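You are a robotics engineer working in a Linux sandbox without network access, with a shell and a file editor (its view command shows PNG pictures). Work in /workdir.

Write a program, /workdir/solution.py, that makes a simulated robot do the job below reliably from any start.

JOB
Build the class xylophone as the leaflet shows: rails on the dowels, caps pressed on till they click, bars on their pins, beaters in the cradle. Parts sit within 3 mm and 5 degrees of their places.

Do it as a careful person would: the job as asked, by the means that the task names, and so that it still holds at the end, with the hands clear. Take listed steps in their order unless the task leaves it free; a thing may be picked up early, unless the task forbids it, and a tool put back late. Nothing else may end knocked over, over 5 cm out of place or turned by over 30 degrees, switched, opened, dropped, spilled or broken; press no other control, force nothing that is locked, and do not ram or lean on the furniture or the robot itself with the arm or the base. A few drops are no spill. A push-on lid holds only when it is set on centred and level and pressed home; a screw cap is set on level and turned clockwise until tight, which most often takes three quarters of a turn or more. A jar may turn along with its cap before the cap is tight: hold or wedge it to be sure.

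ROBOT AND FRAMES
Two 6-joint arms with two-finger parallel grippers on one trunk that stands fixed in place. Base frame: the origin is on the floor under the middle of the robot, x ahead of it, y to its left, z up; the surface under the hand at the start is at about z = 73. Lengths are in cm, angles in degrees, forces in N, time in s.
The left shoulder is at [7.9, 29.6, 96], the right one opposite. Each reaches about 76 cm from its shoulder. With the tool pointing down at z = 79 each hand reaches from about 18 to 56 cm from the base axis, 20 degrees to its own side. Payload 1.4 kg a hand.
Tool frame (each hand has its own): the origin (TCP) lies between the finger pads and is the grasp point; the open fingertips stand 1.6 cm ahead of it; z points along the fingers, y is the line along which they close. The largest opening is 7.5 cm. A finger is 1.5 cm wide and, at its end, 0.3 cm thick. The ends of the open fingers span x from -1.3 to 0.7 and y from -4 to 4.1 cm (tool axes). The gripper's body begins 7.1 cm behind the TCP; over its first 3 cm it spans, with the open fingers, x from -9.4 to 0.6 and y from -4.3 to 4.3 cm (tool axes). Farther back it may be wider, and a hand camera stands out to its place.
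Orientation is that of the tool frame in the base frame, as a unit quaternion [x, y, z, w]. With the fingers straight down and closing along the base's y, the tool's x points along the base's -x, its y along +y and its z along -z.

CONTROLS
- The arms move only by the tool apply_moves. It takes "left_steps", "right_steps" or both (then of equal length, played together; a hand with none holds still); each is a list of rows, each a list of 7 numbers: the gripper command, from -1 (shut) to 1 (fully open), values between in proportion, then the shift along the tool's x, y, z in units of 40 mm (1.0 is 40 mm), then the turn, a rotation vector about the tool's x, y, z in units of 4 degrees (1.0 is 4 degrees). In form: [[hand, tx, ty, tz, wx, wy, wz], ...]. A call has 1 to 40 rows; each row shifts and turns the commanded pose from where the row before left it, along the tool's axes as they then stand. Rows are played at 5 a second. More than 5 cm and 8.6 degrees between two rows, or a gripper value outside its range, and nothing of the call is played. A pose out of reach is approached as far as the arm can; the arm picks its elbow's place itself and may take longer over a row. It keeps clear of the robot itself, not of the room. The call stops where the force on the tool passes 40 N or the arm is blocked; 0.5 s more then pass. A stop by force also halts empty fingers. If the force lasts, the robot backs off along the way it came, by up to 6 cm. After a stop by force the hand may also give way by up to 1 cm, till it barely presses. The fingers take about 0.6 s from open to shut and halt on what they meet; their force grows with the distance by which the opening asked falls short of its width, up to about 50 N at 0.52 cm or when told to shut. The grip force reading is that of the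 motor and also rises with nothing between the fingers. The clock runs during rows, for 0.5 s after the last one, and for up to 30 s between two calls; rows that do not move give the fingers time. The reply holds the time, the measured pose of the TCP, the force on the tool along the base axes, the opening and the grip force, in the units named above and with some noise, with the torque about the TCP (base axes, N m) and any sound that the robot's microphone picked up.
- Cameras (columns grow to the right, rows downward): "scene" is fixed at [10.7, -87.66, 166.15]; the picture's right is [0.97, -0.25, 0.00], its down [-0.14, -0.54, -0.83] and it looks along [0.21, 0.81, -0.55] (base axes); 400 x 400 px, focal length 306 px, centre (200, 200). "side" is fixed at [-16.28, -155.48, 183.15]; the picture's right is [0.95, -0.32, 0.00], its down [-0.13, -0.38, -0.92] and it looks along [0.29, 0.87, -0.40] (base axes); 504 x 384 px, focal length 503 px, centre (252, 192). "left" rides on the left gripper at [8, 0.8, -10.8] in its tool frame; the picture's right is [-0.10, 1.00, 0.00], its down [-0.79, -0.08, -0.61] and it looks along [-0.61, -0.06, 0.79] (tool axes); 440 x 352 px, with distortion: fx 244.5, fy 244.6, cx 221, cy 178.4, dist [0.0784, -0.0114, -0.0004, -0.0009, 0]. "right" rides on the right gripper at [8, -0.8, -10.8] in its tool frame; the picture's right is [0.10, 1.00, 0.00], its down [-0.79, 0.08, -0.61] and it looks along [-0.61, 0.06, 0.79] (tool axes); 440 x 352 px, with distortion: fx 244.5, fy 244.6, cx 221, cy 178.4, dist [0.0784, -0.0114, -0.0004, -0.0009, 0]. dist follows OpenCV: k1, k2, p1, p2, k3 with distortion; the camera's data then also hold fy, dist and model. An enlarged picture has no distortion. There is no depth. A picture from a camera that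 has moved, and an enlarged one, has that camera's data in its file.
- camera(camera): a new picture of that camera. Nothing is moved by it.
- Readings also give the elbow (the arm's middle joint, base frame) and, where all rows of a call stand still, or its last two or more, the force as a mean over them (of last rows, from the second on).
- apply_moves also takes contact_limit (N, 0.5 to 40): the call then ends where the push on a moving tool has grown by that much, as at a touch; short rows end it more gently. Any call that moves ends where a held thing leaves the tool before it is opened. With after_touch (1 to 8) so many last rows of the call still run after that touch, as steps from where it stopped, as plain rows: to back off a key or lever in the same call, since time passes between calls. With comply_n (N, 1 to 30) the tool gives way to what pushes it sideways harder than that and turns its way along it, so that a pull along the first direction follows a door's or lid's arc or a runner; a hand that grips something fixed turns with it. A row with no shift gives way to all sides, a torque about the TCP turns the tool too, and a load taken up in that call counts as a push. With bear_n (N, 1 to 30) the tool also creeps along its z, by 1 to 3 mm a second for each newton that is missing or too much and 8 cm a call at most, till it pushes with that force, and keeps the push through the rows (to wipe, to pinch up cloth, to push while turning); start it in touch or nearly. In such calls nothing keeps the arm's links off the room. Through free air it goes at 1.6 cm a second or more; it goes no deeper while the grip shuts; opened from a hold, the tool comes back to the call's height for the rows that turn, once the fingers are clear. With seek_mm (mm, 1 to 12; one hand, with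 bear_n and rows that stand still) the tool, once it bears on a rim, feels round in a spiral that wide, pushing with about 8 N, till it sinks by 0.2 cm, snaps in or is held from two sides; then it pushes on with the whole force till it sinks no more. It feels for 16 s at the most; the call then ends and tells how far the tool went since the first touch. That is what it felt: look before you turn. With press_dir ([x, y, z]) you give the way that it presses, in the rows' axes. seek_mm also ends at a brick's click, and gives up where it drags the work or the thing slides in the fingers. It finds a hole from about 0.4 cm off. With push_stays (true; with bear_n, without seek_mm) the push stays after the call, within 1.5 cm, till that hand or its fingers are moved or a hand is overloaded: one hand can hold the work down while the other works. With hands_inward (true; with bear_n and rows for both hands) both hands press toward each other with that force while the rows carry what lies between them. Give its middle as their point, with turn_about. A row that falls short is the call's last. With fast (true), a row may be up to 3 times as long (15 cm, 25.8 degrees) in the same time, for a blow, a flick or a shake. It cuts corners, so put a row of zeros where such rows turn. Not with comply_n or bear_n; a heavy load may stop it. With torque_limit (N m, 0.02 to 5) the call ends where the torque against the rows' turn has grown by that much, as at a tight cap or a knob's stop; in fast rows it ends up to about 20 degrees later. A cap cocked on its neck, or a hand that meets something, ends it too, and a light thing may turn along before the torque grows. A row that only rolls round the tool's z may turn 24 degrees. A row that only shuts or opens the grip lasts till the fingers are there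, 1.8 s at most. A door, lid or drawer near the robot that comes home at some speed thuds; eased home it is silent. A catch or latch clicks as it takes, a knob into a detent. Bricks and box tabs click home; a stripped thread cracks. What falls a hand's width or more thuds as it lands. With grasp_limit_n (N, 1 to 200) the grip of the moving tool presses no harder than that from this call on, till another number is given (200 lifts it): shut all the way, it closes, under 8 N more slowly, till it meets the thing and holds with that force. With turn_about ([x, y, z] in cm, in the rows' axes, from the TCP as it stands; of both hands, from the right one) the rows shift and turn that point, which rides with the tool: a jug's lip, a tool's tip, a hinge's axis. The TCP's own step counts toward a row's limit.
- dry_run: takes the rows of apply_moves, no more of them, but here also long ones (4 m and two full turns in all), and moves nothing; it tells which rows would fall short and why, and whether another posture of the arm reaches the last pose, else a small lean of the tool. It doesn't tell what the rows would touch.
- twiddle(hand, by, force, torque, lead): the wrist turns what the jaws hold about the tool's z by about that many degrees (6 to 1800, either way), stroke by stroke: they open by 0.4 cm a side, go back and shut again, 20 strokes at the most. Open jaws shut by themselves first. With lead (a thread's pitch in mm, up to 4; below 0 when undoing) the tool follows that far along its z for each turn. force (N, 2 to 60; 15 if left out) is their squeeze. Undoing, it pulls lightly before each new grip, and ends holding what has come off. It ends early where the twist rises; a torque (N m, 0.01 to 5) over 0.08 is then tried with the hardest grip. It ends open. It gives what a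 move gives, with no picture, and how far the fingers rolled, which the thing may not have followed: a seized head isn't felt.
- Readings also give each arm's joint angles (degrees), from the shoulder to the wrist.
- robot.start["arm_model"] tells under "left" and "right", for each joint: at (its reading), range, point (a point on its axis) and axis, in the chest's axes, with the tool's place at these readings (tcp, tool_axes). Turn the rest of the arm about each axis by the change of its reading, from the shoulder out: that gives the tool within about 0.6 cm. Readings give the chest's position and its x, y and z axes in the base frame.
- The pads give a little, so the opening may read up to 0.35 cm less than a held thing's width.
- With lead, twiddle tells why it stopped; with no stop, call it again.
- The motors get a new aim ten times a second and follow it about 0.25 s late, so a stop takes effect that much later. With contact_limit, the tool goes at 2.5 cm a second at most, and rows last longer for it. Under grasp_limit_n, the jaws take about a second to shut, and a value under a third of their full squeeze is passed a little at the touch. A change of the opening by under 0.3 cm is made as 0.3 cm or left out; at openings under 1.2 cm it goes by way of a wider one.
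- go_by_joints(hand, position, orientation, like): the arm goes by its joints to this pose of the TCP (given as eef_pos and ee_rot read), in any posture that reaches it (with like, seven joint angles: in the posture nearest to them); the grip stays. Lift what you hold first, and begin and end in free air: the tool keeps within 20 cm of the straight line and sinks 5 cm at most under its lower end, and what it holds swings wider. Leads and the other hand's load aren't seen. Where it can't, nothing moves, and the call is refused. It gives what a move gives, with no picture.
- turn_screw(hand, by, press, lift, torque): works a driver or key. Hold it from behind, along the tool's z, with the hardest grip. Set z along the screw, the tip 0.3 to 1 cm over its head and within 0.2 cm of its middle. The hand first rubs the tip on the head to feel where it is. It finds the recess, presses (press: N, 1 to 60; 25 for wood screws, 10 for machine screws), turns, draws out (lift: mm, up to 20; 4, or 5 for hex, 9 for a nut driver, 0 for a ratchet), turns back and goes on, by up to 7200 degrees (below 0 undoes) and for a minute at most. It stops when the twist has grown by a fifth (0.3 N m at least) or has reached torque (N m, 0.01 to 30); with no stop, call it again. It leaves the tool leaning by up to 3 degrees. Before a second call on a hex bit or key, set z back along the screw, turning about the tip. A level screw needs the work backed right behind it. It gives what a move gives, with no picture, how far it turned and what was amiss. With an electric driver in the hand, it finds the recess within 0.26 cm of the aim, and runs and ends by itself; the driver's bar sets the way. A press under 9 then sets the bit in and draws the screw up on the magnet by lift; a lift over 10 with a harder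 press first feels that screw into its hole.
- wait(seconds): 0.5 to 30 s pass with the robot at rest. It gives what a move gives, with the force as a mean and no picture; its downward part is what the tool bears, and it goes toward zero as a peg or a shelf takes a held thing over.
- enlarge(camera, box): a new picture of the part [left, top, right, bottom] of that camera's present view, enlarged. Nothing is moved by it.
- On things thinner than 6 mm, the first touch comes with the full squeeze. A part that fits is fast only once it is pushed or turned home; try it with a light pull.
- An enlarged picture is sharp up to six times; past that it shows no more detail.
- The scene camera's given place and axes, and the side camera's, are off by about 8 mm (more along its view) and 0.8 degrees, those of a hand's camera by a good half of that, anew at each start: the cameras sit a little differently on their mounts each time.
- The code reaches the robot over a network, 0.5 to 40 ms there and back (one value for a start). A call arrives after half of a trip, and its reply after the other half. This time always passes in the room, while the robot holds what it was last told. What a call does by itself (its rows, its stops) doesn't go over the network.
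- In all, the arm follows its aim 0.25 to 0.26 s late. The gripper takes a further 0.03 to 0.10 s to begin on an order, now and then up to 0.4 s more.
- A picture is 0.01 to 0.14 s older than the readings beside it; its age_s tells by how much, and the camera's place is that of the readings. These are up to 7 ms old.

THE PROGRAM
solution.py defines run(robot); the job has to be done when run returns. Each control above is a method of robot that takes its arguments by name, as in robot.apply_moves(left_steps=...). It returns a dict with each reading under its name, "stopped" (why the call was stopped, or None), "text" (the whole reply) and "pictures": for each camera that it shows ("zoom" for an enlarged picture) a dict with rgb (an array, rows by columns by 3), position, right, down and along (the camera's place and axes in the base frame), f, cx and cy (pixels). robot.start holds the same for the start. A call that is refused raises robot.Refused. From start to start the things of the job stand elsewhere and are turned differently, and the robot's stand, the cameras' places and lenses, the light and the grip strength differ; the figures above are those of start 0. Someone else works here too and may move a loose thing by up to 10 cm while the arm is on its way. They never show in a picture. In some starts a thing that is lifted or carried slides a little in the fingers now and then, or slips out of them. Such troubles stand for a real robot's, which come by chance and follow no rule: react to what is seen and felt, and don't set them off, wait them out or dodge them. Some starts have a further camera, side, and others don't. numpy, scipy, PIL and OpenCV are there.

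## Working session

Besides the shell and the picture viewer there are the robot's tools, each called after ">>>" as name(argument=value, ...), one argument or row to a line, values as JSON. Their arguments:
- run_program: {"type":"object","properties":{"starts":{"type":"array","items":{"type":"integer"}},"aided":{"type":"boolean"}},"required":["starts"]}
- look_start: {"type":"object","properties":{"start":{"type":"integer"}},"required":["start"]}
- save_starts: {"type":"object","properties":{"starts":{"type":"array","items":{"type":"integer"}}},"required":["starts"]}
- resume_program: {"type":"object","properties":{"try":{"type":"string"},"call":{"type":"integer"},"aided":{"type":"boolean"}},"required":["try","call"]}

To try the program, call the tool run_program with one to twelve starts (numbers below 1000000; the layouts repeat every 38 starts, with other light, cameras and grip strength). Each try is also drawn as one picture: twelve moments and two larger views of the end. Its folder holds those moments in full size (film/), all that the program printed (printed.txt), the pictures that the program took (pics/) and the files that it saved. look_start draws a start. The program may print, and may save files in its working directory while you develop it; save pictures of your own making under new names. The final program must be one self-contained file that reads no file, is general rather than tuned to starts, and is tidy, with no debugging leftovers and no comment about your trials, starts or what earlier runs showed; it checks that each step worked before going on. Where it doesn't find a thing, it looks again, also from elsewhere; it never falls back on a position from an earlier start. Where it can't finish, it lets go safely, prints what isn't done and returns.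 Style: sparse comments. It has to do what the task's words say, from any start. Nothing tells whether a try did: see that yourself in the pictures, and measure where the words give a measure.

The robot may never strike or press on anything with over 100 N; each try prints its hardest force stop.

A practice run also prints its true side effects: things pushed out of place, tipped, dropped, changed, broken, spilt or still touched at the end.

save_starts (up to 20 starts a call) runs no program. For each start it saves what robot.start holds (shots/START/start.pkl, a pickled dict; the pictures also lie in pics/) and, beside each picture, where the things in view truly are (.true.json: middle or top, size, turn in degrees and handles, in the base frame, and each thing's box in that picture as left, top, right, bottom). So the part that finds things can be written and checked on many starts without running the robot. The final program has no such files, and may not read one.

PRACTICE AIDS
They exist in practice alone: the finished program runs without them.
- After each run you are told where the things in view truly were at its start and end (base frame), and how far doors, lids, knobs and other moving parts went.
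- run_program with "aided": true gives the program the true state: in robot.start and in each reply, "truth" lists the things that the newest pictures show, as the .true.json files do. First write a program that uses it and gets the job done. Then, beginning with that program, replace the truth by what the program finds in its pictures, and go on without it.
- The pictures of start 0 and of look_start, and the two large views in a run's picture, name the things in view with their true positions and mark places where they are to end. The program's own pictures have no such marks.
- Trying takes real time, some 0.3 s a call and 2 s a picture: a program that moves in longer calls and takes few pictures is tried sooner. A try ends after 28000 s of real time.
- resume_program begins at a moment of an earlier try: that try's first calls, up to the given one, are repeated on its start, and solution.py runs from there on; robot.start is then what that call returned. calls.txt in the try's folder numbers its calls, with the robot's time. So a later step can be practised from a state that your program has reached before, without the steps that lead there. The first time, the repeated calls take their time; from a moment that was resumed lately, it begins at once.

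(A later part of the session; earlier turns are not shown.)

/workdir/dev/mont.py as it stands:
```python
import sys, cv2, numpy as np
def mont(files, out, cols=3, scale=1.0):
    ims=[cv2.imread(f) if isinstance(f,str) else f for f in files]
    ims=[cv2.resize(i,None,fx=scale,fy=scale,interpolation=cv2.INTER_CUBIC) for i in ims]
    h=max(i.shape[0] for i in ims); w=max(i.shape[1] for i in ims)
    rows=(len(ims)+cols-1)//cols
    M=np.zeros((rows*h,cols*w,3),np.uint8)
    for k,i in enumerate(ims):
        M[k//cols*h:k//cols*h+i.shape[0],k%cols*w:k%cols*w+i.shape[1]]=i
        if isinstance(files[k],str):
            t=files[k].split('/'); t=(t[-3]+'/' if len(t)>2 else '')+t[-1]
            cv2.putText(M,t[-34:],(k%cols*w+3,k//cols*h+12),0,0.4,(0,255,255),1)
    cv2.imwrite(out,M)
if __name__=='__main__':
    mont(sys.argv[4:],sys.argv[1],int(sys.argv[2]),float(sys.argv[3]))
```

View /workdir/tmp/a.png

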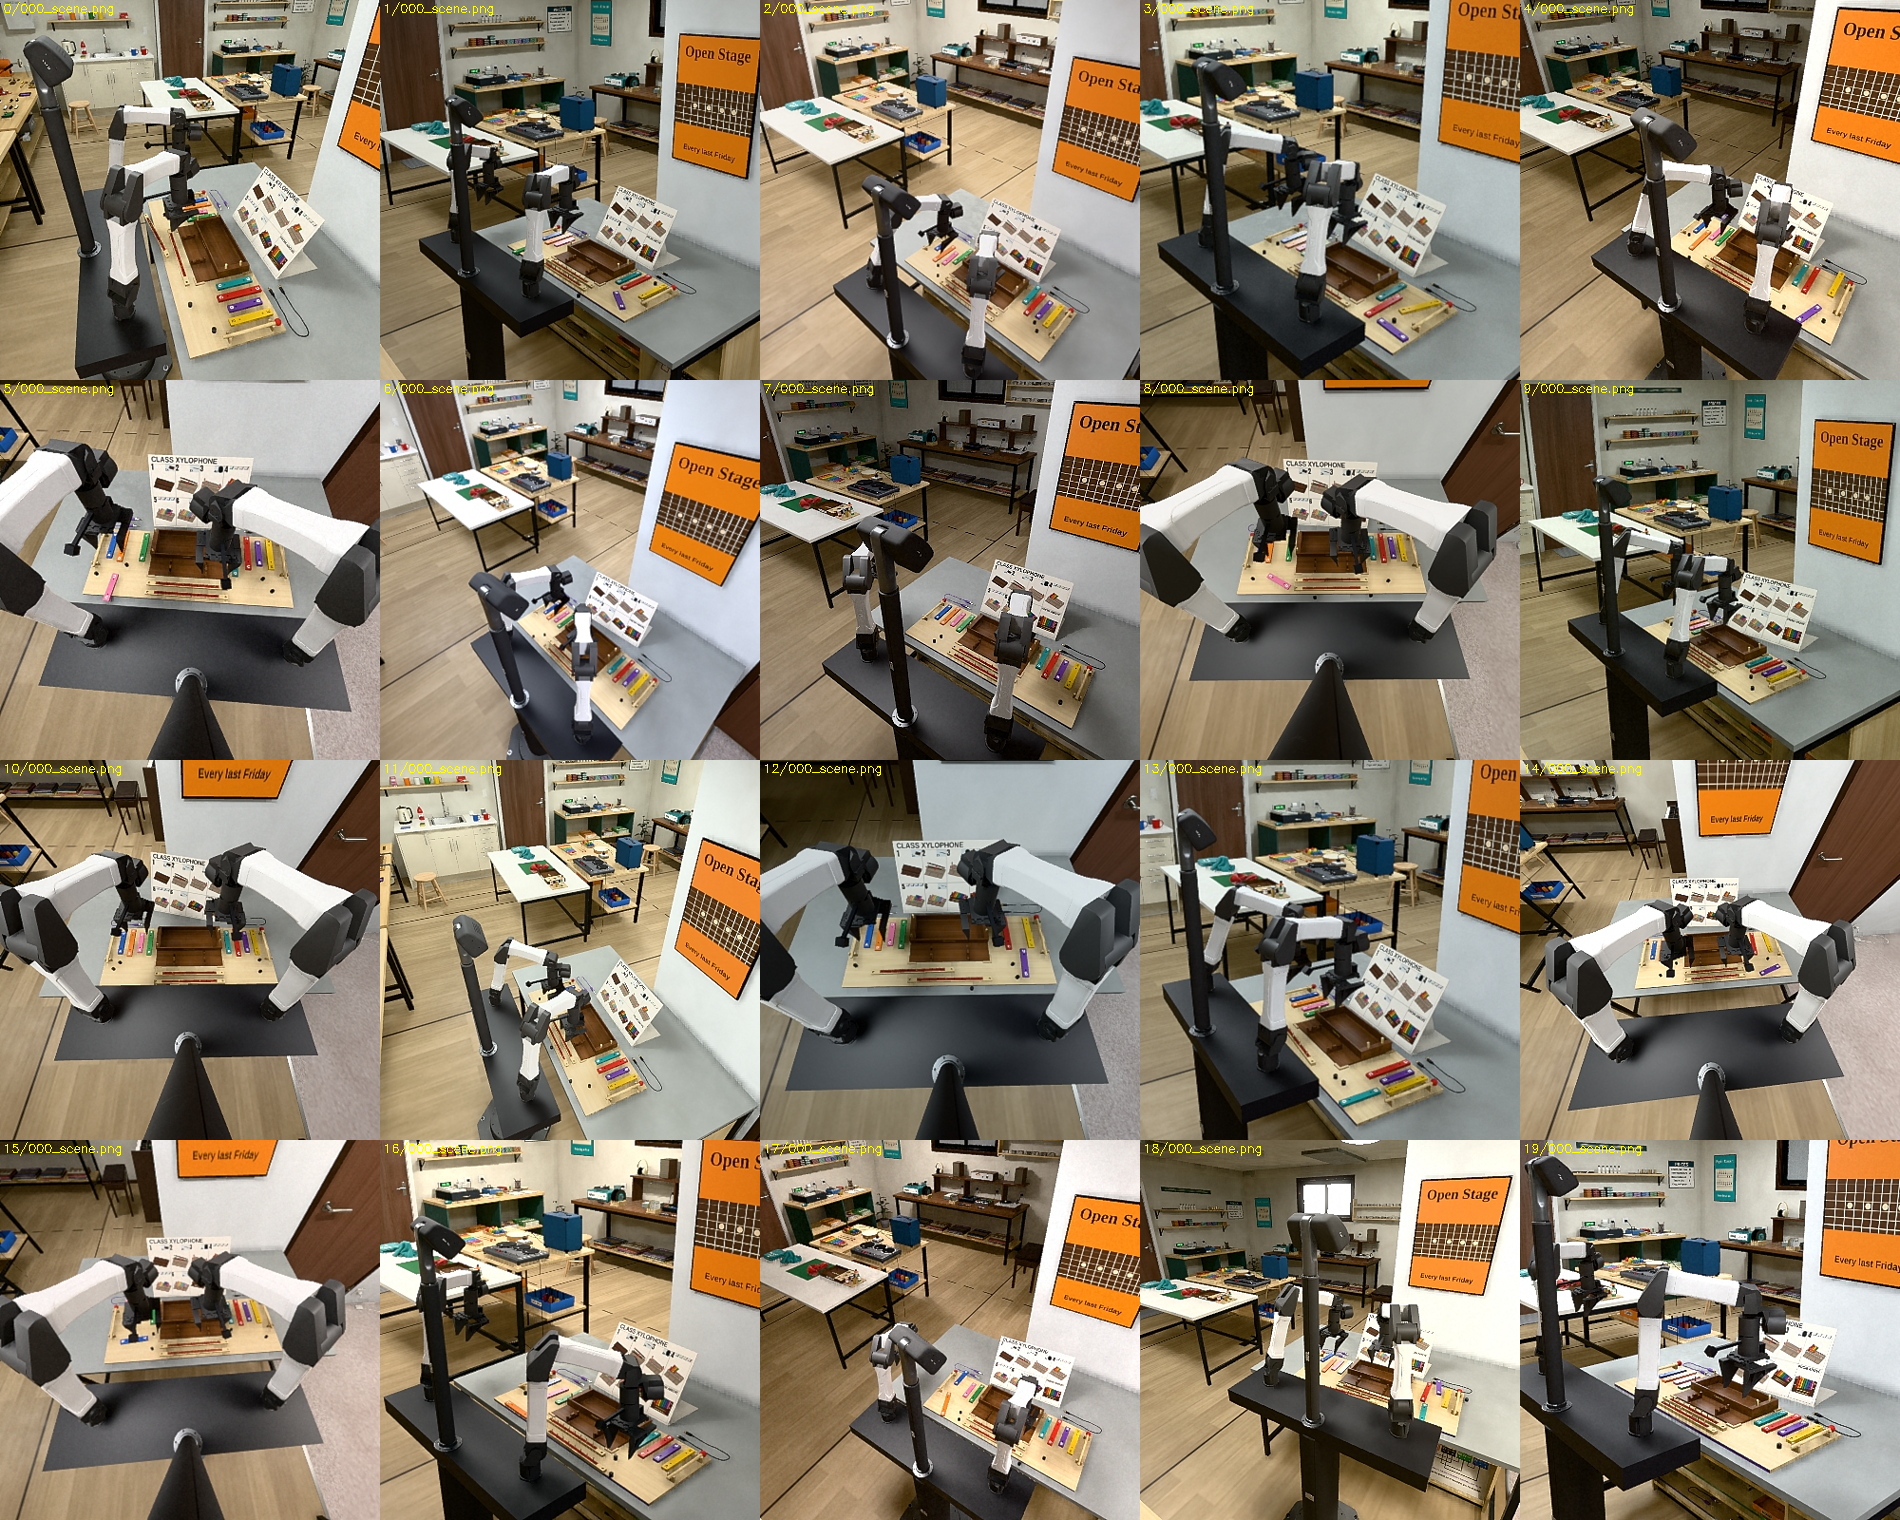

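```bash
cd /workdir; ls runs/004_start0 runs/004_start0/*; cat runs/004_start0/printed.txt | head -c 2500; cat runs/004_start0/calls.txt; python3 dev/mont.py tmp/a.png 3 1.2 runs/004_start0/pics/*zoom*.png
```

```text
runs/004_start0/calls.txt
runs/004_start0/film.png
runs/004_start0/printed.txt
runs/004_start0/solution.py

runs/004_start0:
calls.txt
film
film.png
pics
printed.txt
solution.py

runs/004_start0/film:
00_0s.png
01_0s.png
02_0s.png
03_0s.png
04_0s.png
05_0s.png
06_0s.png
07_0s.png
08_0s.png
09_0s.png
10_0s.png
11_0s.png

runs/004_start0/pics:
000_left.json
000_left.png
000_right.json
000_right.png
000_scene.json
000_scene.png
000_side.json
000_side.png
001_zoom.json
001_zoom.png
002_zoom.json
002_zoom.png
003_zoom.json
003_zoom.png
004_zoom.json
004_zoom.png
005_zoom.json
005_zoom.png
006_zoom.json
006_zoom.png
3.08 times; it has an f, cx and cy of its own
{'position': array([ 10.7 , -87.66, 166.15]), 'right': array([ 0.9679, -0.2515,  0.    ]), 'down': array([-0.1392, -0.536 , -0.8327]), 'along': array([ 0.2094,  0.8059, -0.5538]), 'f': 940.7, 'cx': -92.3, 'cy': 92.3, 'age_s': 0.081, 'rgb': (400, 400, 3)}
2.78 times; it has an f, cx and cy of its own
{'position': array([ 17.68, -10.12, 110.79]), 'right': array([-0.1003,  0.9949,  0.0089]), 'down': array([0.7885, 0.074 , 0.6106]), 'along': array([ 0.6068,  0.0683, -0.792 ]), 'f': 678.8, 'cx': 222.4, 'cy': 427.6, 'age_s': 0.093, 'rgb': (351, 440, 3)}
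1.03 times; it has an f, cx and cy of its own
{'position': array([ 17.68, -10.12, 110.79]), 'right': array([-0.1003,  0.9949,  0.0089]), 'down': array([0.7885, 0.074 , 0.6106]), 'along': array([ 0.6068,  0.0683, -0.792 ]), 'f': 252.3, 'cx': 220.4, 'cy': 177.4, 'age_s': 0.09, 'rgb': (351, 440, 3)}
['Refused', '__class__', '__delattr__', '__dict__', '__dir__', '__doc__', '__eq__', '__firstlineno__', '__format__', '__ge__', '__getattr__', '__getattribute__', '__getstate__', '__gt__', '__hash__', '__init__', '__init_subclass__', '__le__', '__lt__', '__module__', '__ne__', '__new__', '__reduce__', '__reduce_ex__', '__repr__', '__setattr__', '__sizeof__', '__static_attributes__', '__str__', '__subclasshook__', '__weakref__', '_answer', '_n', 'start']
[{'name': 'pinned felt rail', 'centre': [22.5, 14.3, 75.6], 'size': [33.5, 1.8, 3.1], 'yaw': 98.0, 'tilt': 20, 'foot_top_z': [73.0, 78.3]}, {'name': 'pinned felt rail', 'centre': [29.3, -1.0, 75.7], 'size': [33.5, 1.8, 3.1], 'yaw': -90.0, 'tilt': 0, 'foot_top_z': [74.2, 77.3]}, {'name': 'red note bar', 'centre': [46.7, -26.6, 74.7], 'size': [2.5, 17.0, 1.1], 'yaw': -90.0, 'tilt': 0, 'foot_top_z': [74.2, 75.3]}, {'name': 'orange note bar', 'centre': [46.7, 29.5, 74.7], 'size': [2.5, 16.3, 1.1], 'yaw': -90.0, 'tilt': 0, 'foot_top_z': [74.2, 75.3]}, {'name': 'yellow note bar', 'centre': [46.7, -36.4, 74.7], 'size': [2.5, 15.6, 1.1], 'yaw': -90.0, 'tilt': 0, 'foot_top_z': [74.2, 75.3]}, {'name': 'green note bar', 'centre': [46.7, 19.7, 74.7], 'size': [2.5, 14.9, 1.1], 'yaw': -90.0, 'tilt': 0, 'foot_top_z': [74.2, 75.3]}, {'name': 'teal note bar', 'centre': [46.7, -21.7, 74.7], 'size': [2.5, 14.1, 1.1], 'yaw': -90.0, 'tilt': 0, 'foot_top_z': [74.2, 75.3]}, {'name': 'blue note bar', 'centre': [47.9, 33.9, 74.7], 'size': [2.5, 13.4, 1.1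], 'yaw': 93.0, 'tilt': 0, 'foot_top_z': [74.2, 75.3]}, {'name': 'purple note bar', 'centre': [46.7,1 0.0 s enlarge
2 0.1 s enlarge
3 0.1 s enlarge
4 0.1 s enlarge
5 0.1 s enlarge
6 0.2 s enlarge
```

View /workdir/tmp/a.png

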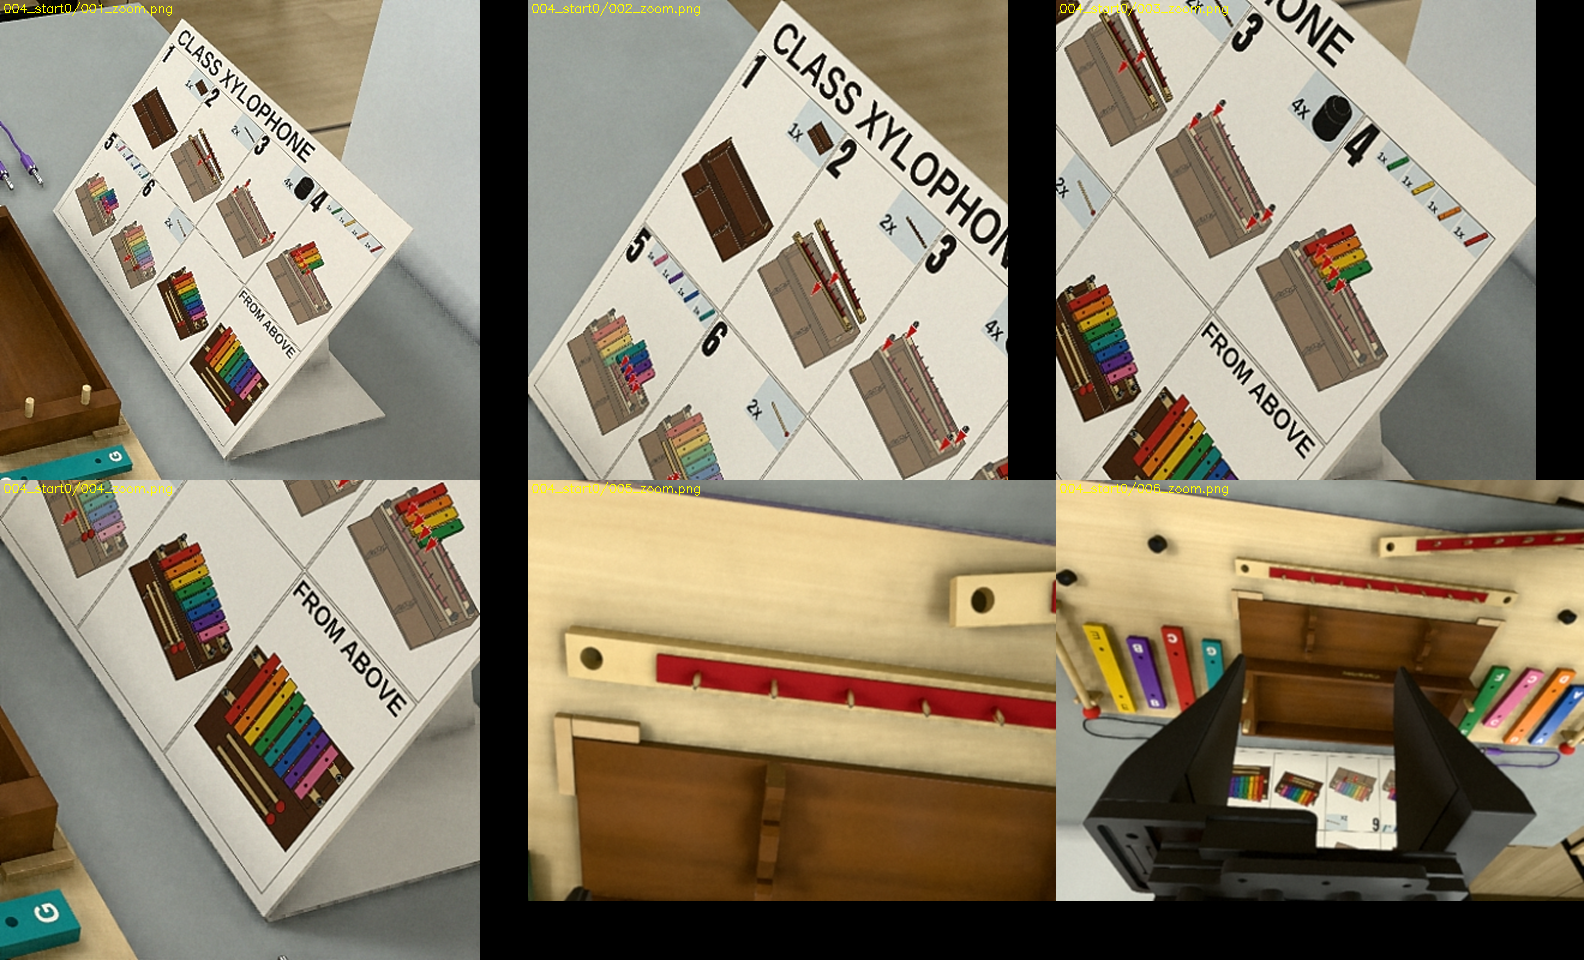

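View /workdir/runs/004_start0/film.png

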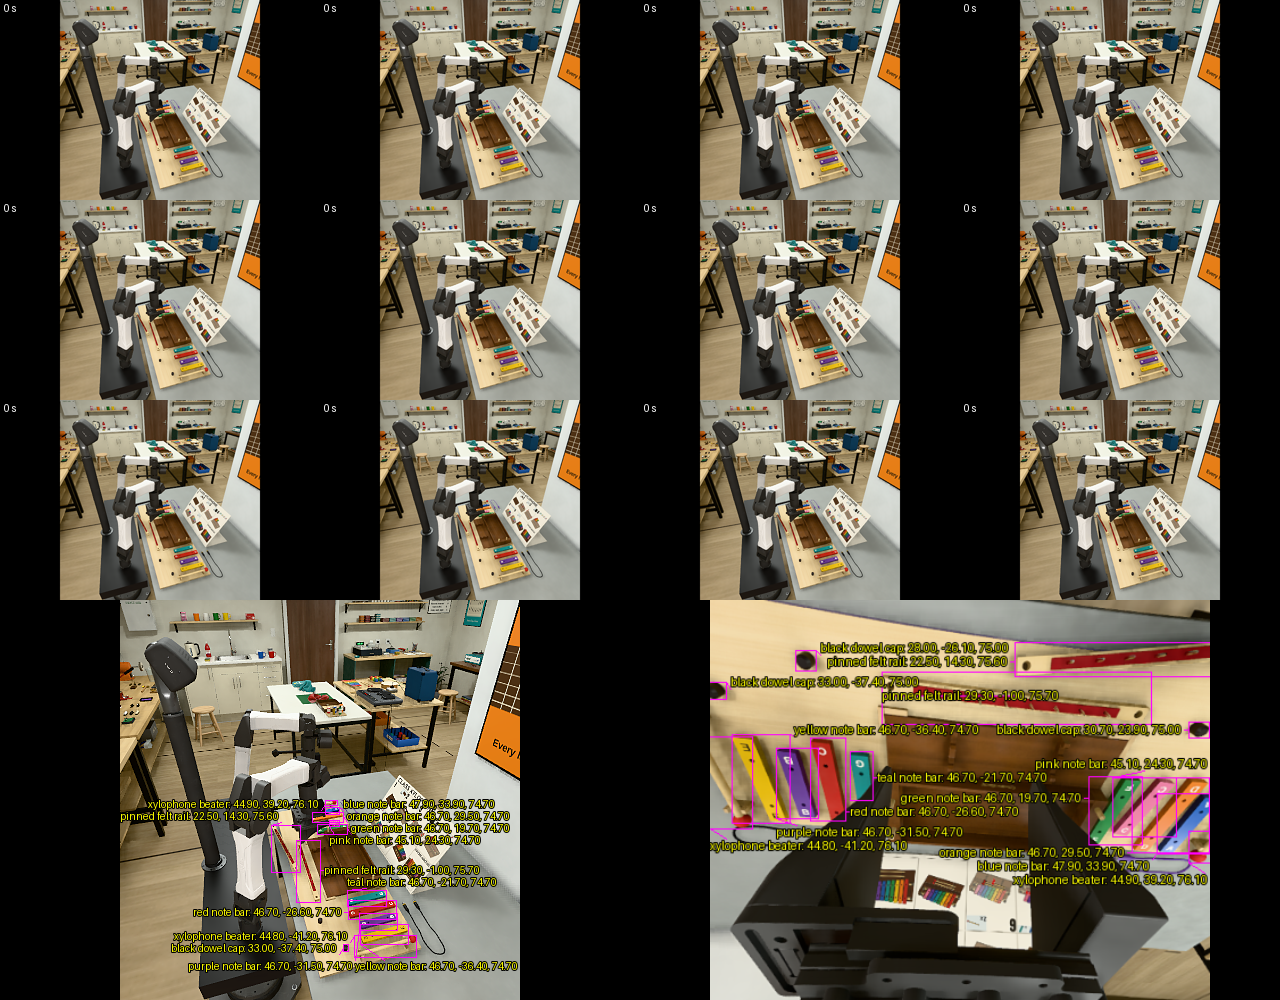

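```bash
cd /workdir; cat > dev/kin.py <<'E'
import numpy as np
from scipy.spatial.transform import Rotation as Rot
def rodr(v):
    return Rot.from_rotvec(v).as_matrix()
class Kin:
    def __init__(s, m, chest=(0,0,96)):
        keep=[i for i,a in enumerate(m['axis']) if np.linalg.norm(a)>0.5]
        s.keep=keep
        s.at=np.radians(np.array(m['at'])[keep]); s.lim=np.radians(np.array(m['range'])[keep])
        s.pt=np.array(m['point'])[keep]+chest; s.ax=np.array(m['axis'])[keep]; s.ax/=np.linalg.norm(s.ax,axis=1)[:,None]
        s.tcp=np.array(m['tcp'])+chest; s.R=np.array(m['tool_axes']).T
    def fk(s,q,full=False):
        R=np.eye(3); t=np.zeros(3); P=[];A=[]
        for i in range(6):
            p=R@s.pt[i]+t; a=R@s.ax[i]; P.append(p);A.append(a)
            Q=rodr(a*(q[i]-s.at[i])); R=Q@R; t=Q@(t-p)+p
        if full: return R@s.tcp+t,R@s.R,np.array(P),np.array(A)
        return R@s.tcp+t,R@s.R
    def ik(s,p,R,q0=None,n=60):
        q=s.at.copy() if q0 is None else q0.copy()
        for k in range(n):
            p1,R1,P,A=s.fk(q,True)
            e=np.r_[p-p1,20*Rot.from_matrix(R@R1.T).as_rotvec()]
            if np.linalg.norm(e)<0.01: break
            J=np.vstack([np.cross(A,p1-P).T,20*A.T])
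            d=np.linalg.solve(J.T@J+1.0*np.eye(6),J.T@e)
            d*=min(1,0.4/np.abs(d).max())
            q=np.clip(q+d,s.lim[:,0],s.lim[:,1])
        return q,np.linalg.norm(e)
if __name__=='__main__':
    import pickle
    np.set_printoptions(precision=2,suppress=True,linewidth=150)
    for st in (0,1):
      d=pickle.load(open(f'/workdir/shots/{st}/start.pkl','rb'))
      for h in ('left','right'):
        k=Kin(d['arm_model'][h])
        p,R,P,A=k.fk(np.radians([0,0,90,0,90,0]),True)
        print(h,p,'\n',R,'\n',np.c_[P,A])
E
python3 dev/kin.py
cat > solution.py <<'E'
import numpy as np, pickle
from scipy.spatial.transform import Rotation as Rot
np.set_printoptions(precision=2,suppress=True,linewidth=170)
def run(robot):
    def show(tag,r,h='right'):
        print(tag,'t=%.1f'%r['time'],np.array(r[h+'_eef_pos']),np.degrees((Rot.from_quat(r[h+'_ee_rot'])*Rot.from_quat([0,1,0,0]).inv()).as_rotvec()),np.array(r[h+'_ft_force']),np.array(r[h+'_joint angles']),r['stopped'],list(r.get('pictures',{})))
    show('start',robot.start)
    def mv(tag,rows,**k):
        r=robot.apply_moves(right_steps=rows,**k); show(tag,r); return r
    r=mv('zero',[[1,0,0,0,0,0,0]])
    print(r['text']); print(list(r))
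    mv('zero',[[1,0,0,0,0,0,0]])
    mv('fwd10 down10',[[1,-.5,0,.5,0,0,0]]*5)
    mv('zero',[[1,0,0,0,0,0,0]])
    mv('zero',[[1,0,0,0,0,0,0]]*3)
    for i in range(8): mv('y+1mm',[[1,0,.025,0,0,0,0]])
    for i in range(8): mv('y-1mm',[[1,0,-.025,0,0,0,0]])
    for i in range(6): mv('x+1mm',[[1,-.025,0,0,0,0,0]])
    for i in range(6): mv('x-1mm',[[1,.025,0,0,0,0,0]])
    for i in range(3): mv('y+1cm',[[1,0,.25,0,0,0,0]])
    for i in range(3): mv('y-1cm',[[1,0,-.25,0,0,0,0]])
    for i in range(3): mv('z+1cm',[[1,0,0,-.25,0,0,0]])
    for i in range(3): mv('z-1cm',[[1,0,0,.25,0,0,0]])
    r=robot.wait(seconds=2); show('wait',r)
    print(robot.dry_run(right_steps=[[1,-5,0,0,0,0,0]]))
E
```

```text
left [ 56.53  30.   123.99] 
 [[ 0. -0.  1.]
 [ 0.  1.  0.]
 [-1.  0.  0.]] 
 [[  6.    30.    91.91   0.     0.    -1.  ]
 [  8.    29.99  96.     0.     1.     0.  ]
 [  8.    30.   122.4    0.     1.     0.  ]
 [ 32.51  29.99 128.4    0.     1.    -0.  ]
 [ 39.9   30.   132.34  -0.    -0.     1.  ]
 [ 43.43  30.   128.4   -1.    -0.    -0.  ]]
right [ 56.53 -30.   124.  ] 
 [[-0. -0.  1.]
 [ 0.  1.  0.]
 [-1. -0. -0.]] 
 [[  6.   -30.    91.91   0.     0.     1.  ]
 [  8.01 -30.    96.    -0.     1.     0.  ]
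 [  8.   -30.   122.4   -0.     1.    -0.  ]
 [ 32.5  -30.   128.4   -0.     1.    -0.  ]
 [ 39.9  -30.   132.36  -0.    -0.    -1.  ]
 [ 43.43 -30.   128.41   1.     0.    -0.  ]]
left [ 56.53  30.   124.  ] 
 [[ 0.  0.  1.]
 [-0.  1. -0.]
 [-1.  0.  0.]] 
 [[  6.    30.    91.91   0.     0.    -1.  ]
 [  8.    29.99  96.     0.     1.     0.  ]
 [  8.    29.99 122.4    0.     1.    -0.  ]
 [ 32.5   30.   128.4    0.     1.    -0.  ]
 [ 39.9   30.   132.35  -0.     0.     1.  ]
 [ 43.43  30.   128.4   -1.     0.    -0.  ]]
right [ 56.53 -30.   124.  ] 
 [[ 0.  0.  1.]
 [-0.  1. -0.]
 [-1. -0.  0.]] 
 [[  6.   -30.    91.91   0.     0.     1.  ]
 [  8.   -29.99  96.    -0.     1.     0.  ]
 [  8.   -30.   122.4   -0.     1.     0.  ]
 [ 32.5  -30.   128.4   -0.     1.     0.  ]
 [ 39.91 -30.   132.34  -0.    -0.    -1.  ]
 [ 43.43 -30.   128.4    1.    -0.     0.  ]]
```

>>> run_program(
  starts=[10],
)

```text
start 10: the program ran to its end; ended at 38 s after 47 calls; force stops 0; side effects: none; picture: runs/005_start10/film.png
truly, at the start (base frame, cm): pinned felt rail middle [20.3, -1.0, 75.7], turned -90.0 degrees; pinned felt rail middle [24.3, -1.0, 75.7], turned -90.0 degrees; red note bar middle [41.7, -26.6, 74.7], turned -90.0 degrees; orange note bar middle [41.7, 29.5, 74.7], turned -90.0 degrees; yellow note bar middle [41.7, -36.4, 74.7], turned -90.0 degrees; green note bar middle [41.7, 19.7, 74.7], turned -90.0 degrees; teal note bar middle [41.7, -21.7, 74.7], turned -90.0 degrees; blue note bar middle [41.7, 34.4, 74.7], turned -90.0 degrees; purple note bar middle [41.7, -31.5, 74.7], turned -90.0 degrees; pink note bar middle [41.7, 24.6, 74.7], turned -90.0 degrees; xylophone beater middle [39.9, 39.2, 76.1], turned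 91.0 degrees; xylophone beater middle [39.8, -41.2, 76.1], turned 91.0 degrees; black dowel cap middle [30.3, 33.5, 75.0], turned 170.0 degrees; black dowel cap middle [31.0, -36.8, 75.0], turned -164.0 degrees; xylophone sound box middle [38.9, -1.0, 77.3], turned -90.0 degrees; xylophone work board middle [34.6, -1.0, 74.8], turned -90.0 degrees
truly, at the end (base frame, cm): pinned felt rail middle [20.3, -1.0, 75.7], turned -90.0 degrees; pinned felt rail middle [24.3, -1.0, 75.7], turned -90.0 degrees; red note bar middle [41.7, -26.6, 74.7], turned -90.0 degrees; orange note bar middle [41.7, 29.5, 74.7], turned -90.0 degrees; yellow note bar middle [41.7, -36.4, 74.7], turned -90.0 degrees; green note bar middle [41.7, 19.7, 74.7], turned -90.0 degrees; teal note bar middle [41.7, -21.7, 74.7], turned -90.0 degrees; blue note bar middle [41.7, 34.4, 74.7], turned -90.0 degrees; purple note bar middle [41.7, -31.5, 74.7], turned -90.0 degrees; pink note bar middle [41.7, 24.6, 74.7], turned -90.0 degrees; xylophone beater middle [39.9, 39.2, 76.1], turned 91.0 degrees; xylophone beater middle [39.8, -41.2, 76.1], turned 91.0 degrees; black dowel cap middle [30.3, 33.5, 75.0], turned 170.0 degrees; xylophone sound box middle [38.9, -1.0, 77.3], turned -90.0 degrees; xylophone work board middle [34.6, -1.0, 74.8], turned -90.0 degrees; black power plug middle [54.0, -27.9, 73.6], turned 0.0 degrees
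.8 -0.7 -0.1] [24.1 37.9  0.  71.8 69.6 89.6 23.9] None []
x-1mm t=23.0 [ 41.38 -12.13  90.19] [ 0.57 -0.57  0.11] [-1.9 -1.2 -0.1] [24.1 37.9  0.  71.8 69.6 89.6 23.9] None []
x-1mm t=23.7 [ 41.38 -12.11  90.19] [ 0.69 -0.57  0.23] [0.5 0.6 1.1] [24.1 37.9  0.  71.7 69.6 89.6 23.9] None []
x-1mm t=24.5 [ 41.31 -12.12  90.12] [ 0.57 -0.34  0.23] [2.5 1.7 1.6] [24.1 37.9  0.  72.  69.5 89.6 23.9] None []
x-1mm t=25.2 [ 41.15 -12.21  89.98] [ 0.34 -0.11  0.23] [6.3 2.9 1.5] [24.1 37.8  0.  72.4 69.5 89.6 24. ] None []
x-1mm t=26.0 [ 40.91 -12.22  89.74] [0.34 0.34 0.23] [5.  2.4 0.7] [24.2 37.8  0.  73.  69.4 89.6 24. ] None []
y+1cm t=26.7 [ 40.69 -11.55  89.84] [0.34 0.23 0.46] [-4.5 -2.3 -1.5] [25.1 37.9  0.  72.7 69.5 89.6 24.8] None []
y+1cm t=27.5 [ 40.85 -10.41  90.24] [ 0.69 -0.57  0.46] [-8.4 -5.3 -1.2] [26.4 38.4  0.  70.8 69.9 89.6 25.9] None []
y+1cm t=28.2 [40.93 -9.42 90.13] [ 0.69 -0.46  0.46] [-5.4 -3.8 -2.1] [27.5 39.9  0.  68.4 70.9 89.6 27.1] None []
y-1cm t=29.0 [40.83 -9.83 89.84] [0.46 0.   0.34] [3.8 2.7 0.9] [27.1 39.9  0.  69.4 70.5 89.6 26.7] None []
y-1cm t=29.7 [ 40.73 -11.1   89.55] [0.11 0.8  0.11] [6.5 5.  0.6] [25.6 39.2  0.  71.3 70.2 89.6 25.5] None []
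y-1cm t=30.5 [ 40.87 -12.03  89.6 ] [0.23 0.57 0.11] [5.2 3.2 0.5] [24.5 38.2  0.  72.7 69.5 89.6 24.4] None []
z+1cm t=31.2 [ 40.6  -12.27  90.07] [-0.11  1.15  0.11] [-1.3 -0.2 -2.8] [24.3 37.9  0.  72.4 70.8 89.6 24.2] None []
z+1cm t=32.0 [ 40.63 -12.26  91.16] [0.   0.92 0.11] [-5.3 -1.4 -3.8] [24.3 37.5  0.  70.4 72.9 89.6 24.2] None []
z+1cm t=32.7 [ 40.63 -12.25  92.01] [0.   0.92 0.11] [-1.6 -0.3 -2.5] [24.3 37.4  0.  68.7 74.8 89.6 24.2] None []
z-1cm t=33.5 [ 40.91 -12.12  91.76] [0.34 0.34 0.11] [3.8 2.5 0.7] [24.3 37.4  0.  69.1 73.6 89.6 24.2] None []
z-1cm t=34.2 [ 40.86 -12.18  90.81] [0.34 0.34 0.11] [4.9 1.6 2. ] [24.3 37.4  0.  71.2 71.5 89.6 24.2] None []
z-1cm t=35.0 [ 40.86 -12.14  90.03] [0.46 0.11 0.11] [2.9 1.7 0.7] [24.3 37.5  0.  72.9 69.6 89.6 24.2] None []
wait t=37.5 [ 40.85 -12.15  90.03] [0.34 0.11 0.11] [2.4 2.1 0.9] [24.3 37.5  0.  72.9 69.6 89.6 24.2] None []
{'stopped': None, 'text': 'right hand would fall short: row 1 (row 1: joint 4 at its end (1 is at the shoulder); short by 12.6 cm and 0.0 degrees; no clear posture reaches the last pose from here)', 'right hand would fall short': 'row 1 (row 1: joint 4 at its end (1 is at the shoulder); short by 12.6 cm and 0.0 degrees; no clear posture reaches the last pose from here)', 'pictures': {}}
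```

```bash
cd /workdir; d=$(ls -d runs/* | tail -1); cat $d/printed.txt; ls $d/pics | wc -l
```

```text
start t=0.0 [ 30.9  -12.36  99.95] [ 0.57 -0.11  0.34] [-0.3 -0.5  0.2] [30.9 15.3  0.  82.7 81.6 89.6 30.6] None ['scene', 'right', 'left', 'side']
zero t=0.8 [ 30.91 -12.35  99.95] [ 0.57 -0.11  0.34] [0.6 0.3 0.2] [30.9 15.3  0.  82.7 81.6 89.6 30.6] None []
time: 0.8
left_eef_pos: [34.82, 19.11, 96.45]
left_ee_rot: [0.001, 1.0, 0.004, 0.006]
left_ft_force: [-0.3, 0.5, 0.1]
left_mean force: [0.15, 0.24, 0.1]
left_moment: [0.0, 0.04, 0.01]
left_finger_gap: 7.49
left_gripper_force: 0.1
left_joint angles: [18.5, 16.6, 0.0, 88.9, 74.0, 90.7, 18.4]
left_elbow: [15.1, 26.98, 121.31]
right_eef_pos: [30.91, -12.35, 99.95]
right_ee_rot: [-0.003, 1.0, 0.005, 0.001]
right_ft_force: [0.6, 0.3, 0.2]
right_mean force: [0.22, -0.1, -0.02]
right_moment: [-0.01, 0.0, 0.01]
right_finger_gap: 7.49
right_gripper_force: 0.0
right_joint angles: [30.9, 15.3, 0.0, 82.7, 81.6, 89.6, 30.6]
right_elbow: [13.71, -25.4, 121.49]
right joints allow a turn about the tool's z of: [90.0, -160.0]
chest position: [-0.0, -0.02, 95.97]
chest axes: [[1.0, 0.0, 0.0], [0.0, 1.0, 0.0], [0.0, 0.0, 1.0]]
head pan, tilt: [-1.0, 64.3]
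['stopped', 'text', 'time', 'left_eef_pos', 'left_ee_rot', 'left_ft_force', 'left_mean force', 'left_moment', 'left_finger_gap', 'left_gripper_force', 'left_joint angles', 'left_elbow', 'right_eef_pos', 'right_ee_rot', 'right_ft_force', 'right_mean force', 'right_moment', 'right_finger_gap', 'right_gripper_force', 'right_joint angles', 'right_elbow', "right joints allow a turn about the tool's z of", 'chest position', 'chest axes', 'head pan, tilt', 'pictures']
zero t=1.5 [ 30.91 -12.35  99.95] [ 0.57 -0.11  0.34] [ 0.2  0.2 -0.1] [30.9 15.3  0.  82.7 81.6 89.6 30.6] None []
fwd10 down10 t=3.1 [ 40.63 -12.44  90.29] [0.34 0.11 0.11] [-6.8 -2.9 -0.9] [24.1 36.5  0.  73.9 69.6 89.6 24. ] None []
zero t=3.8 [ 40.64 -12.45  90.29] [0.34 0.11 0.11] [-6.2 -2.3 -0.7] [24.1 36.5  0.  73.8 69.6 89.6 24. ] None []
zero t=5.0 [ 40.65 -12.45  90.29] [0.34 0.11 0.11] [-6.5 -2.4 -1.5] [24.1 36.5  0.  73.8 69.6 89.6 24. ] None []
y+1mm t=5.7 [ 40.7  -12.31  90.23] [0.34 0.   0.23] [ 0.3 -0.2 -0.2] [24.2 36.8  0.  73.5 69.5 89.6 24. ] None []
y+1mm t=6.5 [ 40.76 -12.25  90.24] [0.34 0.   0.23] [-4.7 -2.7 -1.3] [24.3 36.9  0.  73.3 69.6 89.6 24. ] None []
y+1mm t=7.2 [ 40.75 -12.17  90.19] [ 0.46 -0.11  0.34] [-4.7 -2.6 -0.9] [24.4 37.   0.  73.2 69.6 89.6 24. ] None []
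y+1mm t=8.0 [ 40.77 -12.12  90.18] [ 0.46 -0.11  0.34] [-6.5 -2.9 -1.7] [24.4 37.1  0.  73.1 69.6 89.6 24.1] None []
y+1mm t=8.7 [ 40.76 -12.03  90.21] [ 0.46 -0.11  0.46] [-3.5 -2.4 -0.8] [24.5 37.1  0.  73.1 69.5 89.6 24.1] None []
y+1mm t=9.5 [ 40.87 -11.9   90.23] [ 0.46 -0.23  0.46] [-5.3 -3.2 -0.7] [24.6 37.3  0.  72.7 69.6 89.6 24.2] None []
y+1mm t=10.2 [ 40.94 -11.78  90.22] [ 0.57 -0.34  0.46] [-5.4 -3.1 -2. ] [24.8 37.4  0.  72.4 69.6 89.6 24.3] None []
y+1mm t=11.0 [ 40.87 -11.65  90.17] [ 0.57 -0.34  0.46] [-5.1 -3.1  0.1] [24.9 37.5  0.  72.4 69.6 89.6 24.5] None []
y-1mm t=11.7 [ 40.9  -11.66  90.2 ] [ 0.57 -0.34  0.46] [-4.1 -2.1 -1. ] [24.9 37.5  0.  72.3 69.6 89.6 24.5] None []
y-1mm t=12.5 [ 40.98 -11.72  90.2 ] [ 0.57 -0.46  0.34] [-3.  -2.   0.6] [24.8 37.5  0.  72.3 69.5 89.6 24.4] None []
y-1mm t=13.2 [ 40.97 -11.72  90.22] [ 0.57 -0.46  0.34] [-2.6 -0.5  0.3] [24.8 37.5  0.  72.3 69.5 89.6 24.4] None []
y-1mm t=14.0 [ 41.   -11.74  90.23] [ 0.57 -0.46  0.34] [4.3 2.  1.2] [24.7 37.5  0.  72.3 69.5 89.6 24.4] None []
y-1mm t=14.7 [ 40.99 -11.82  90.21] [ 0.57 -0.46  0.23] [-1.4 -0.7  0.8] [24.6 37.5  0.  72.3 69.6 89.6 24.4] None []
y-1mm t=15.5 [ 41.   -11.87  90.18] [ 0.57 -0.46  0.23] [3.2 2.2 1.6] [24.6 37.5  0.  72.5 69.4 89.6 24.4] None []
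y-1mm t=16.2 [ 40.94 -11.9   90.1 ] [ 0.46 -0.23  0.23] [2.9 1.5 1.4] [24.6 37.5  0.  72.7 69.5 89.6 24.4] None []
y-1mm t=17.0 [ 40.96 -12.05  90.08] [ 0.46 -0.23  0.11] [3.5 2.3 1. ] [24.4 37.5  0.  72.7 69.5 89.6 24.3] None []
x+1mm t=17.7 [ 40.99 -12.1   90.07] [ 0.46 -0.11  0.11] [2.7 1.6 0.9] [24.3 37.5  0.  72.7 69.5 89.6 24.2] None []
x+1mm t=18.5 [ 40.97 -12.12  90.07] [ 0.46 -0.11  0.11] [-1.8  0.2 -0.7] [24.3 37.5  0.  72.8 69.5 89.6 24.2] None []
x+1mm t=19.2 [ 40.99 -12.16  90.06] [ 0.46 -0.11  0.11] [-3.5 -1.1 -0.5] [24.2 37.5  0.  72.8 69.5 89.6 24.1] None []
x+1mm t=20.0 [ 41.08 -12.12  90.13] [ 0.46 -0.23  0.11] [-5.5 -2.3 -1. ] [24.2 37.5  0.  72.5 69.5 89.6 24.1] None []
x+1mm t=20.7 [ 41.27 -12.16  90.21] [ 0.57 -0.46  0.23] [-9.  -2.3 -2.6] [24.1 37.7  0.  72.  69.6 89.6 23.9] None []
x+1mm t=21.5 [ 41.36 -12.14  90.19] [ 0.57 -0.46  0.11] [-5.3 -2.  -2.1] [24.1 37.9  0.  71.8 69.6 89.6 23.9] None []
x-1mm t=22.2 [ 41.38 -12.12  90.19] [ 0.69 -0.57  0.11] [-1.8 -0.7 -0.1] [24.1 37.9  0.  71.8 69.6 89.6 23.9] None []
x-1mm t=23.0 [ 41.38 -12.13  90.19] [ 0.57 -0.57  0.11] [-1.9 -1.2 -0.1] [24.1 37.9  0.  71.8 69.6 89.6 23.9] None []
x-1mm t=23.7 [ 41.38 -12.11  90.19] [ 0.69 -0.57  0.23] [0.5 0.6 1.1] [24.1 37.9  0.  71.7 69.6 89.6 23.9] None []
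x-1mm t=24.5 [ 41.31 -12.12  90.12] [ 0.57 -0.34  0.23] [2.5 1.7 1.6] [24.1 37.9  0.  72.  69.5 89.6 23.9] None []
x-1mm t=25.2 [ 41.15 -12.21  89.98] [ 0.34 -0.11  0.23] [6.3 2.9 1.5] [24.1 37.8  0.  72.4 69.5 89.6 24. ] None []
x-1mm t=26.0 [ 40.91 -12.22  89.74] [0.34 0.34 0.23] [5.  2.4 0.7] [24.2 37.8  0.  73.  69.4 89.6 24. ] None []
y+1cm t=26.7 [ 40.69 -11.55  89.84] [0.34 0.23 0.46] [-4.5 -2.3 -1.5] [25.1 37.9  0.  72.7 69.5 89.6 24.8] None []
y+1cm t=27.5 [ 40.85 -10.41  90.24] [ 0.69 -0.57  0.46] [-8.4 -5.3 -1.2] [26.4 38.4  0.  70.8 69.9 89.6 25.9] None []
y+1cm t=28.2 [40.93 -9.42 90.13] [ 0.69 -0.46  0.46] [-5.4 -3.8 -2.1] [27.5 39.9  0.  68.4 70.9 89.6 27.1] None []
y-1cm t=29.0 [40.83 -9.83 89.84] [0.46 0.   0.34] [3.8 2.7 0.9] [27.1 39.9  0.  69.4 70.5 89.6 26.7] None []
y-1cm t=29.7 [ 40.73 -11.1   89.55] [0.11 0.8  0.11] [6.5 5.  0.6] [25.6 39.2  0.  71.3 70.2 89.6 25.5] None []
y-1cm t=30.5 [ 40.87 -12.03  89.6 ] [0.23 0.57 0.11] [5.2 3.2 0.5] [24.5 38.2  0.  72.7 69.5 89.6 24.4] None []
z+1cm t=31.2 [ 40.6  -12.27  90.07] [-0.11  1.15  0.11] [-1.3 -0.2 -2.8] [24.3 37.9  0.  72.4 70.8 89.6 24.2] None []
z+1cm t=32.0 [ 40.63 -12.26  91.16] [0.   0.92 0.11] [-5.3 -1.4 -3.8] [24.3 37.5  0.  70.4 72.9 89.6 24.2] None []
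z+1cm t=32.7 [ 40.63 -12.25  92.01] [0.   0.92 0.11] [-1.6 -0.3 -2.5] [24.3 37.4  0.  68.7 74.8 89.6 24.2] None []
z-1cm t=33.5 [ 40.91 -12.12  91.76] [0.34 0.34 0.11] [3.8 2.5 0.7] [24.3 37.4  0.  69.1 73.6 89.6 24.2] None []
z-1cm t=34.2 [ 40.86 -12.18  90.81] [0.34 0.34 0.11] [4.9 1.6 2. ] [24.3 37.4  0.  71.2 71.5 89.6 24.2] None []
z-1cm t=35.0 [ 40.86 -12.14  90.03] [0.46 0.11 0.11] [2.9 1.7 0.7] [24.3 37.5  0.  72.9 69.6 89.6 24.2] None []
wait t=37.5 [ 40.85 -12.15  90.03] [0.34 0.11 0.11] [2.4 2.1 0.9] [24.3 37.5  0.  72.9 69.6 89.6 24.2] None []
{'stopped': None, 'text': 'right hand would fall short: row 1 (row 1: joint 4 at its end (1 is at the shoulder); short by 12.6 cm and 0.0 degrees; no clear posture reaches the last pose from here)', 'right hand would fall short': 'row 1 (row 1: joint 4 at its end (1 is at the shoulder); short by 12.6 cm and 0.0 degrees; no clear posture reaches the last pose from here)', 'pictures': {}}
8
```

```bash
cd /workdir; cat > dev/base0.py <<'E'
import numpy as np, pickle
from scipy.spatial.transform import Rotation as Rot
np.set_printoptions(precision=2,suppress=True,linewidth=170)
DOWN=np.diag([-1.,1,-1])
def ori(yaw=0,pitch=0,roll=0):
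    return Rot.from_euler('ZYX',[yaw,-pitch,roll],degrees=True).as_matrix()@DOWN
class A:
    def __init__(s,robot,h):
        s.robot=robot;s.h=h;s.read(robot.start);s.cp=s.p.copy();s.cR=s.R.copy();s.g=1.0 if s.gap>7 else -1
        s.log=[]
    def read(s,r):
        s.r=r;s.p=np.array(r[s.h+'_eef_pos']);s.R=Rot.from_quat(r[s.h+'_ee_rot']).as_matrix();s.q=np.array(r[s.h+'_joint angles']);s.gap=r[s.h+'_finger_gap'];s.F=np.array(r[s.h+'_ft_force'])
    def rows(s,p,R,step=3.,turn=7.):
        rv=Rot.from_matrix(s.cR.T@R).as_rotvec()
        n=int(max(1,np.ceil(np.linalg.norm(p-s.cp)/step),np.ceil(np.degrees(np.linalg.norm(rv))/turn)))
        rows=[];d=(p-s.cp)/n;Q=Rot.from_rotvec(rv/n).as_matrix();C=s.cR
        for i in range(n):
            rows.append([s.g,*(C.T@d/4),*(np.degrees(rv)/n/4)]);C=C@Q
        s.cp=np.array(p,float);s.cR=R
        return rows
    def play(s,rows,**k):
        for i in range(0,len(rows),40):
            r=s.robot.apply_moves(**{s.h+'_steps':[[float(x) for x in w] for w in rows[i:i+40]]},**k);s.read(r)
            if r['stopped']:
                print('stopped',r['stopped']);s.cp=s.p.copy();s.cR=s.R.copy();break
        return r
    def go(s,p,R=None,step=3.,turn=7.,hold=1,**k):
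        R=s.cR if R is None else R
        return s.play(s.rows(np.array(p,float),R,step,turn)+[[s.g,0,0,0,0,0,0]]*hold,**k)
    def grip(s,g,**k):
        s.g=g;return s.play([[g,0,0,0,0,0,0]],**k)
    def show(s,tag=''):
        print(tag,s.h,'t=%.1f'%s.r['time'],s.p,np.degrees(Rot.from_matrix(s.R@DOWN.T).as_rotvec()),'err',s.p-s.cp,'F',s.F,'q',s.q,'gap',s.gap)
    def pic(s,box=None,tag=''):
        r=s.robot.camera(camera=s.h) if box is None else s.robot.enlarge(camera=s.h,box=[float(b) for b in box])
        P=dict(r['pictures'][s.h if box is None else 'zoom']);P.update(hand=s.h,p=s.p,R=s.R,q=s.q,gap=s.gap,box=box,tag=tag,truth=r.get('truth'))
        s.log.append(P);return P
E
cat dev/base0.py > solution.py; cat >> solution.py <<'E'
def run(robot):
    R=A(robot,'right');L=A(robot,'left')
    L.go([30,38,97],ori())
    R.go([28,-38,97],ori())
    for b in ([140,95,260,215],[145,98,205,158],[195,98,255,158],[145,130,205,190],[195,130,255,190],[150,165,250,235]):
        robot.enlarge(camera='scene',box=b)
    def tiles(a):
        a.show();a.pic()
        for y in (0,100):
            for x in (0,147,294): a.pic([x,y,x+146,y+117])
    for p,o in [([40,-1,97],ori()),([34,-1,92],ori()),([44,-14,88],ori()),([32,-1,86],ori())]:
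        R.go(p,o);tiles(R)
    R.go([34,-20,95],ori());R.go([40,-33,90],ori());tiles(R)
    for p,o in [([44,12,88],ori())]:
        L.go([35,12,95],o);L.go(p,o);tiles(L)
    pickle.dump(R.log+L.log,open('survey.pkl','wb'))
E
```

```text
(no output)
```

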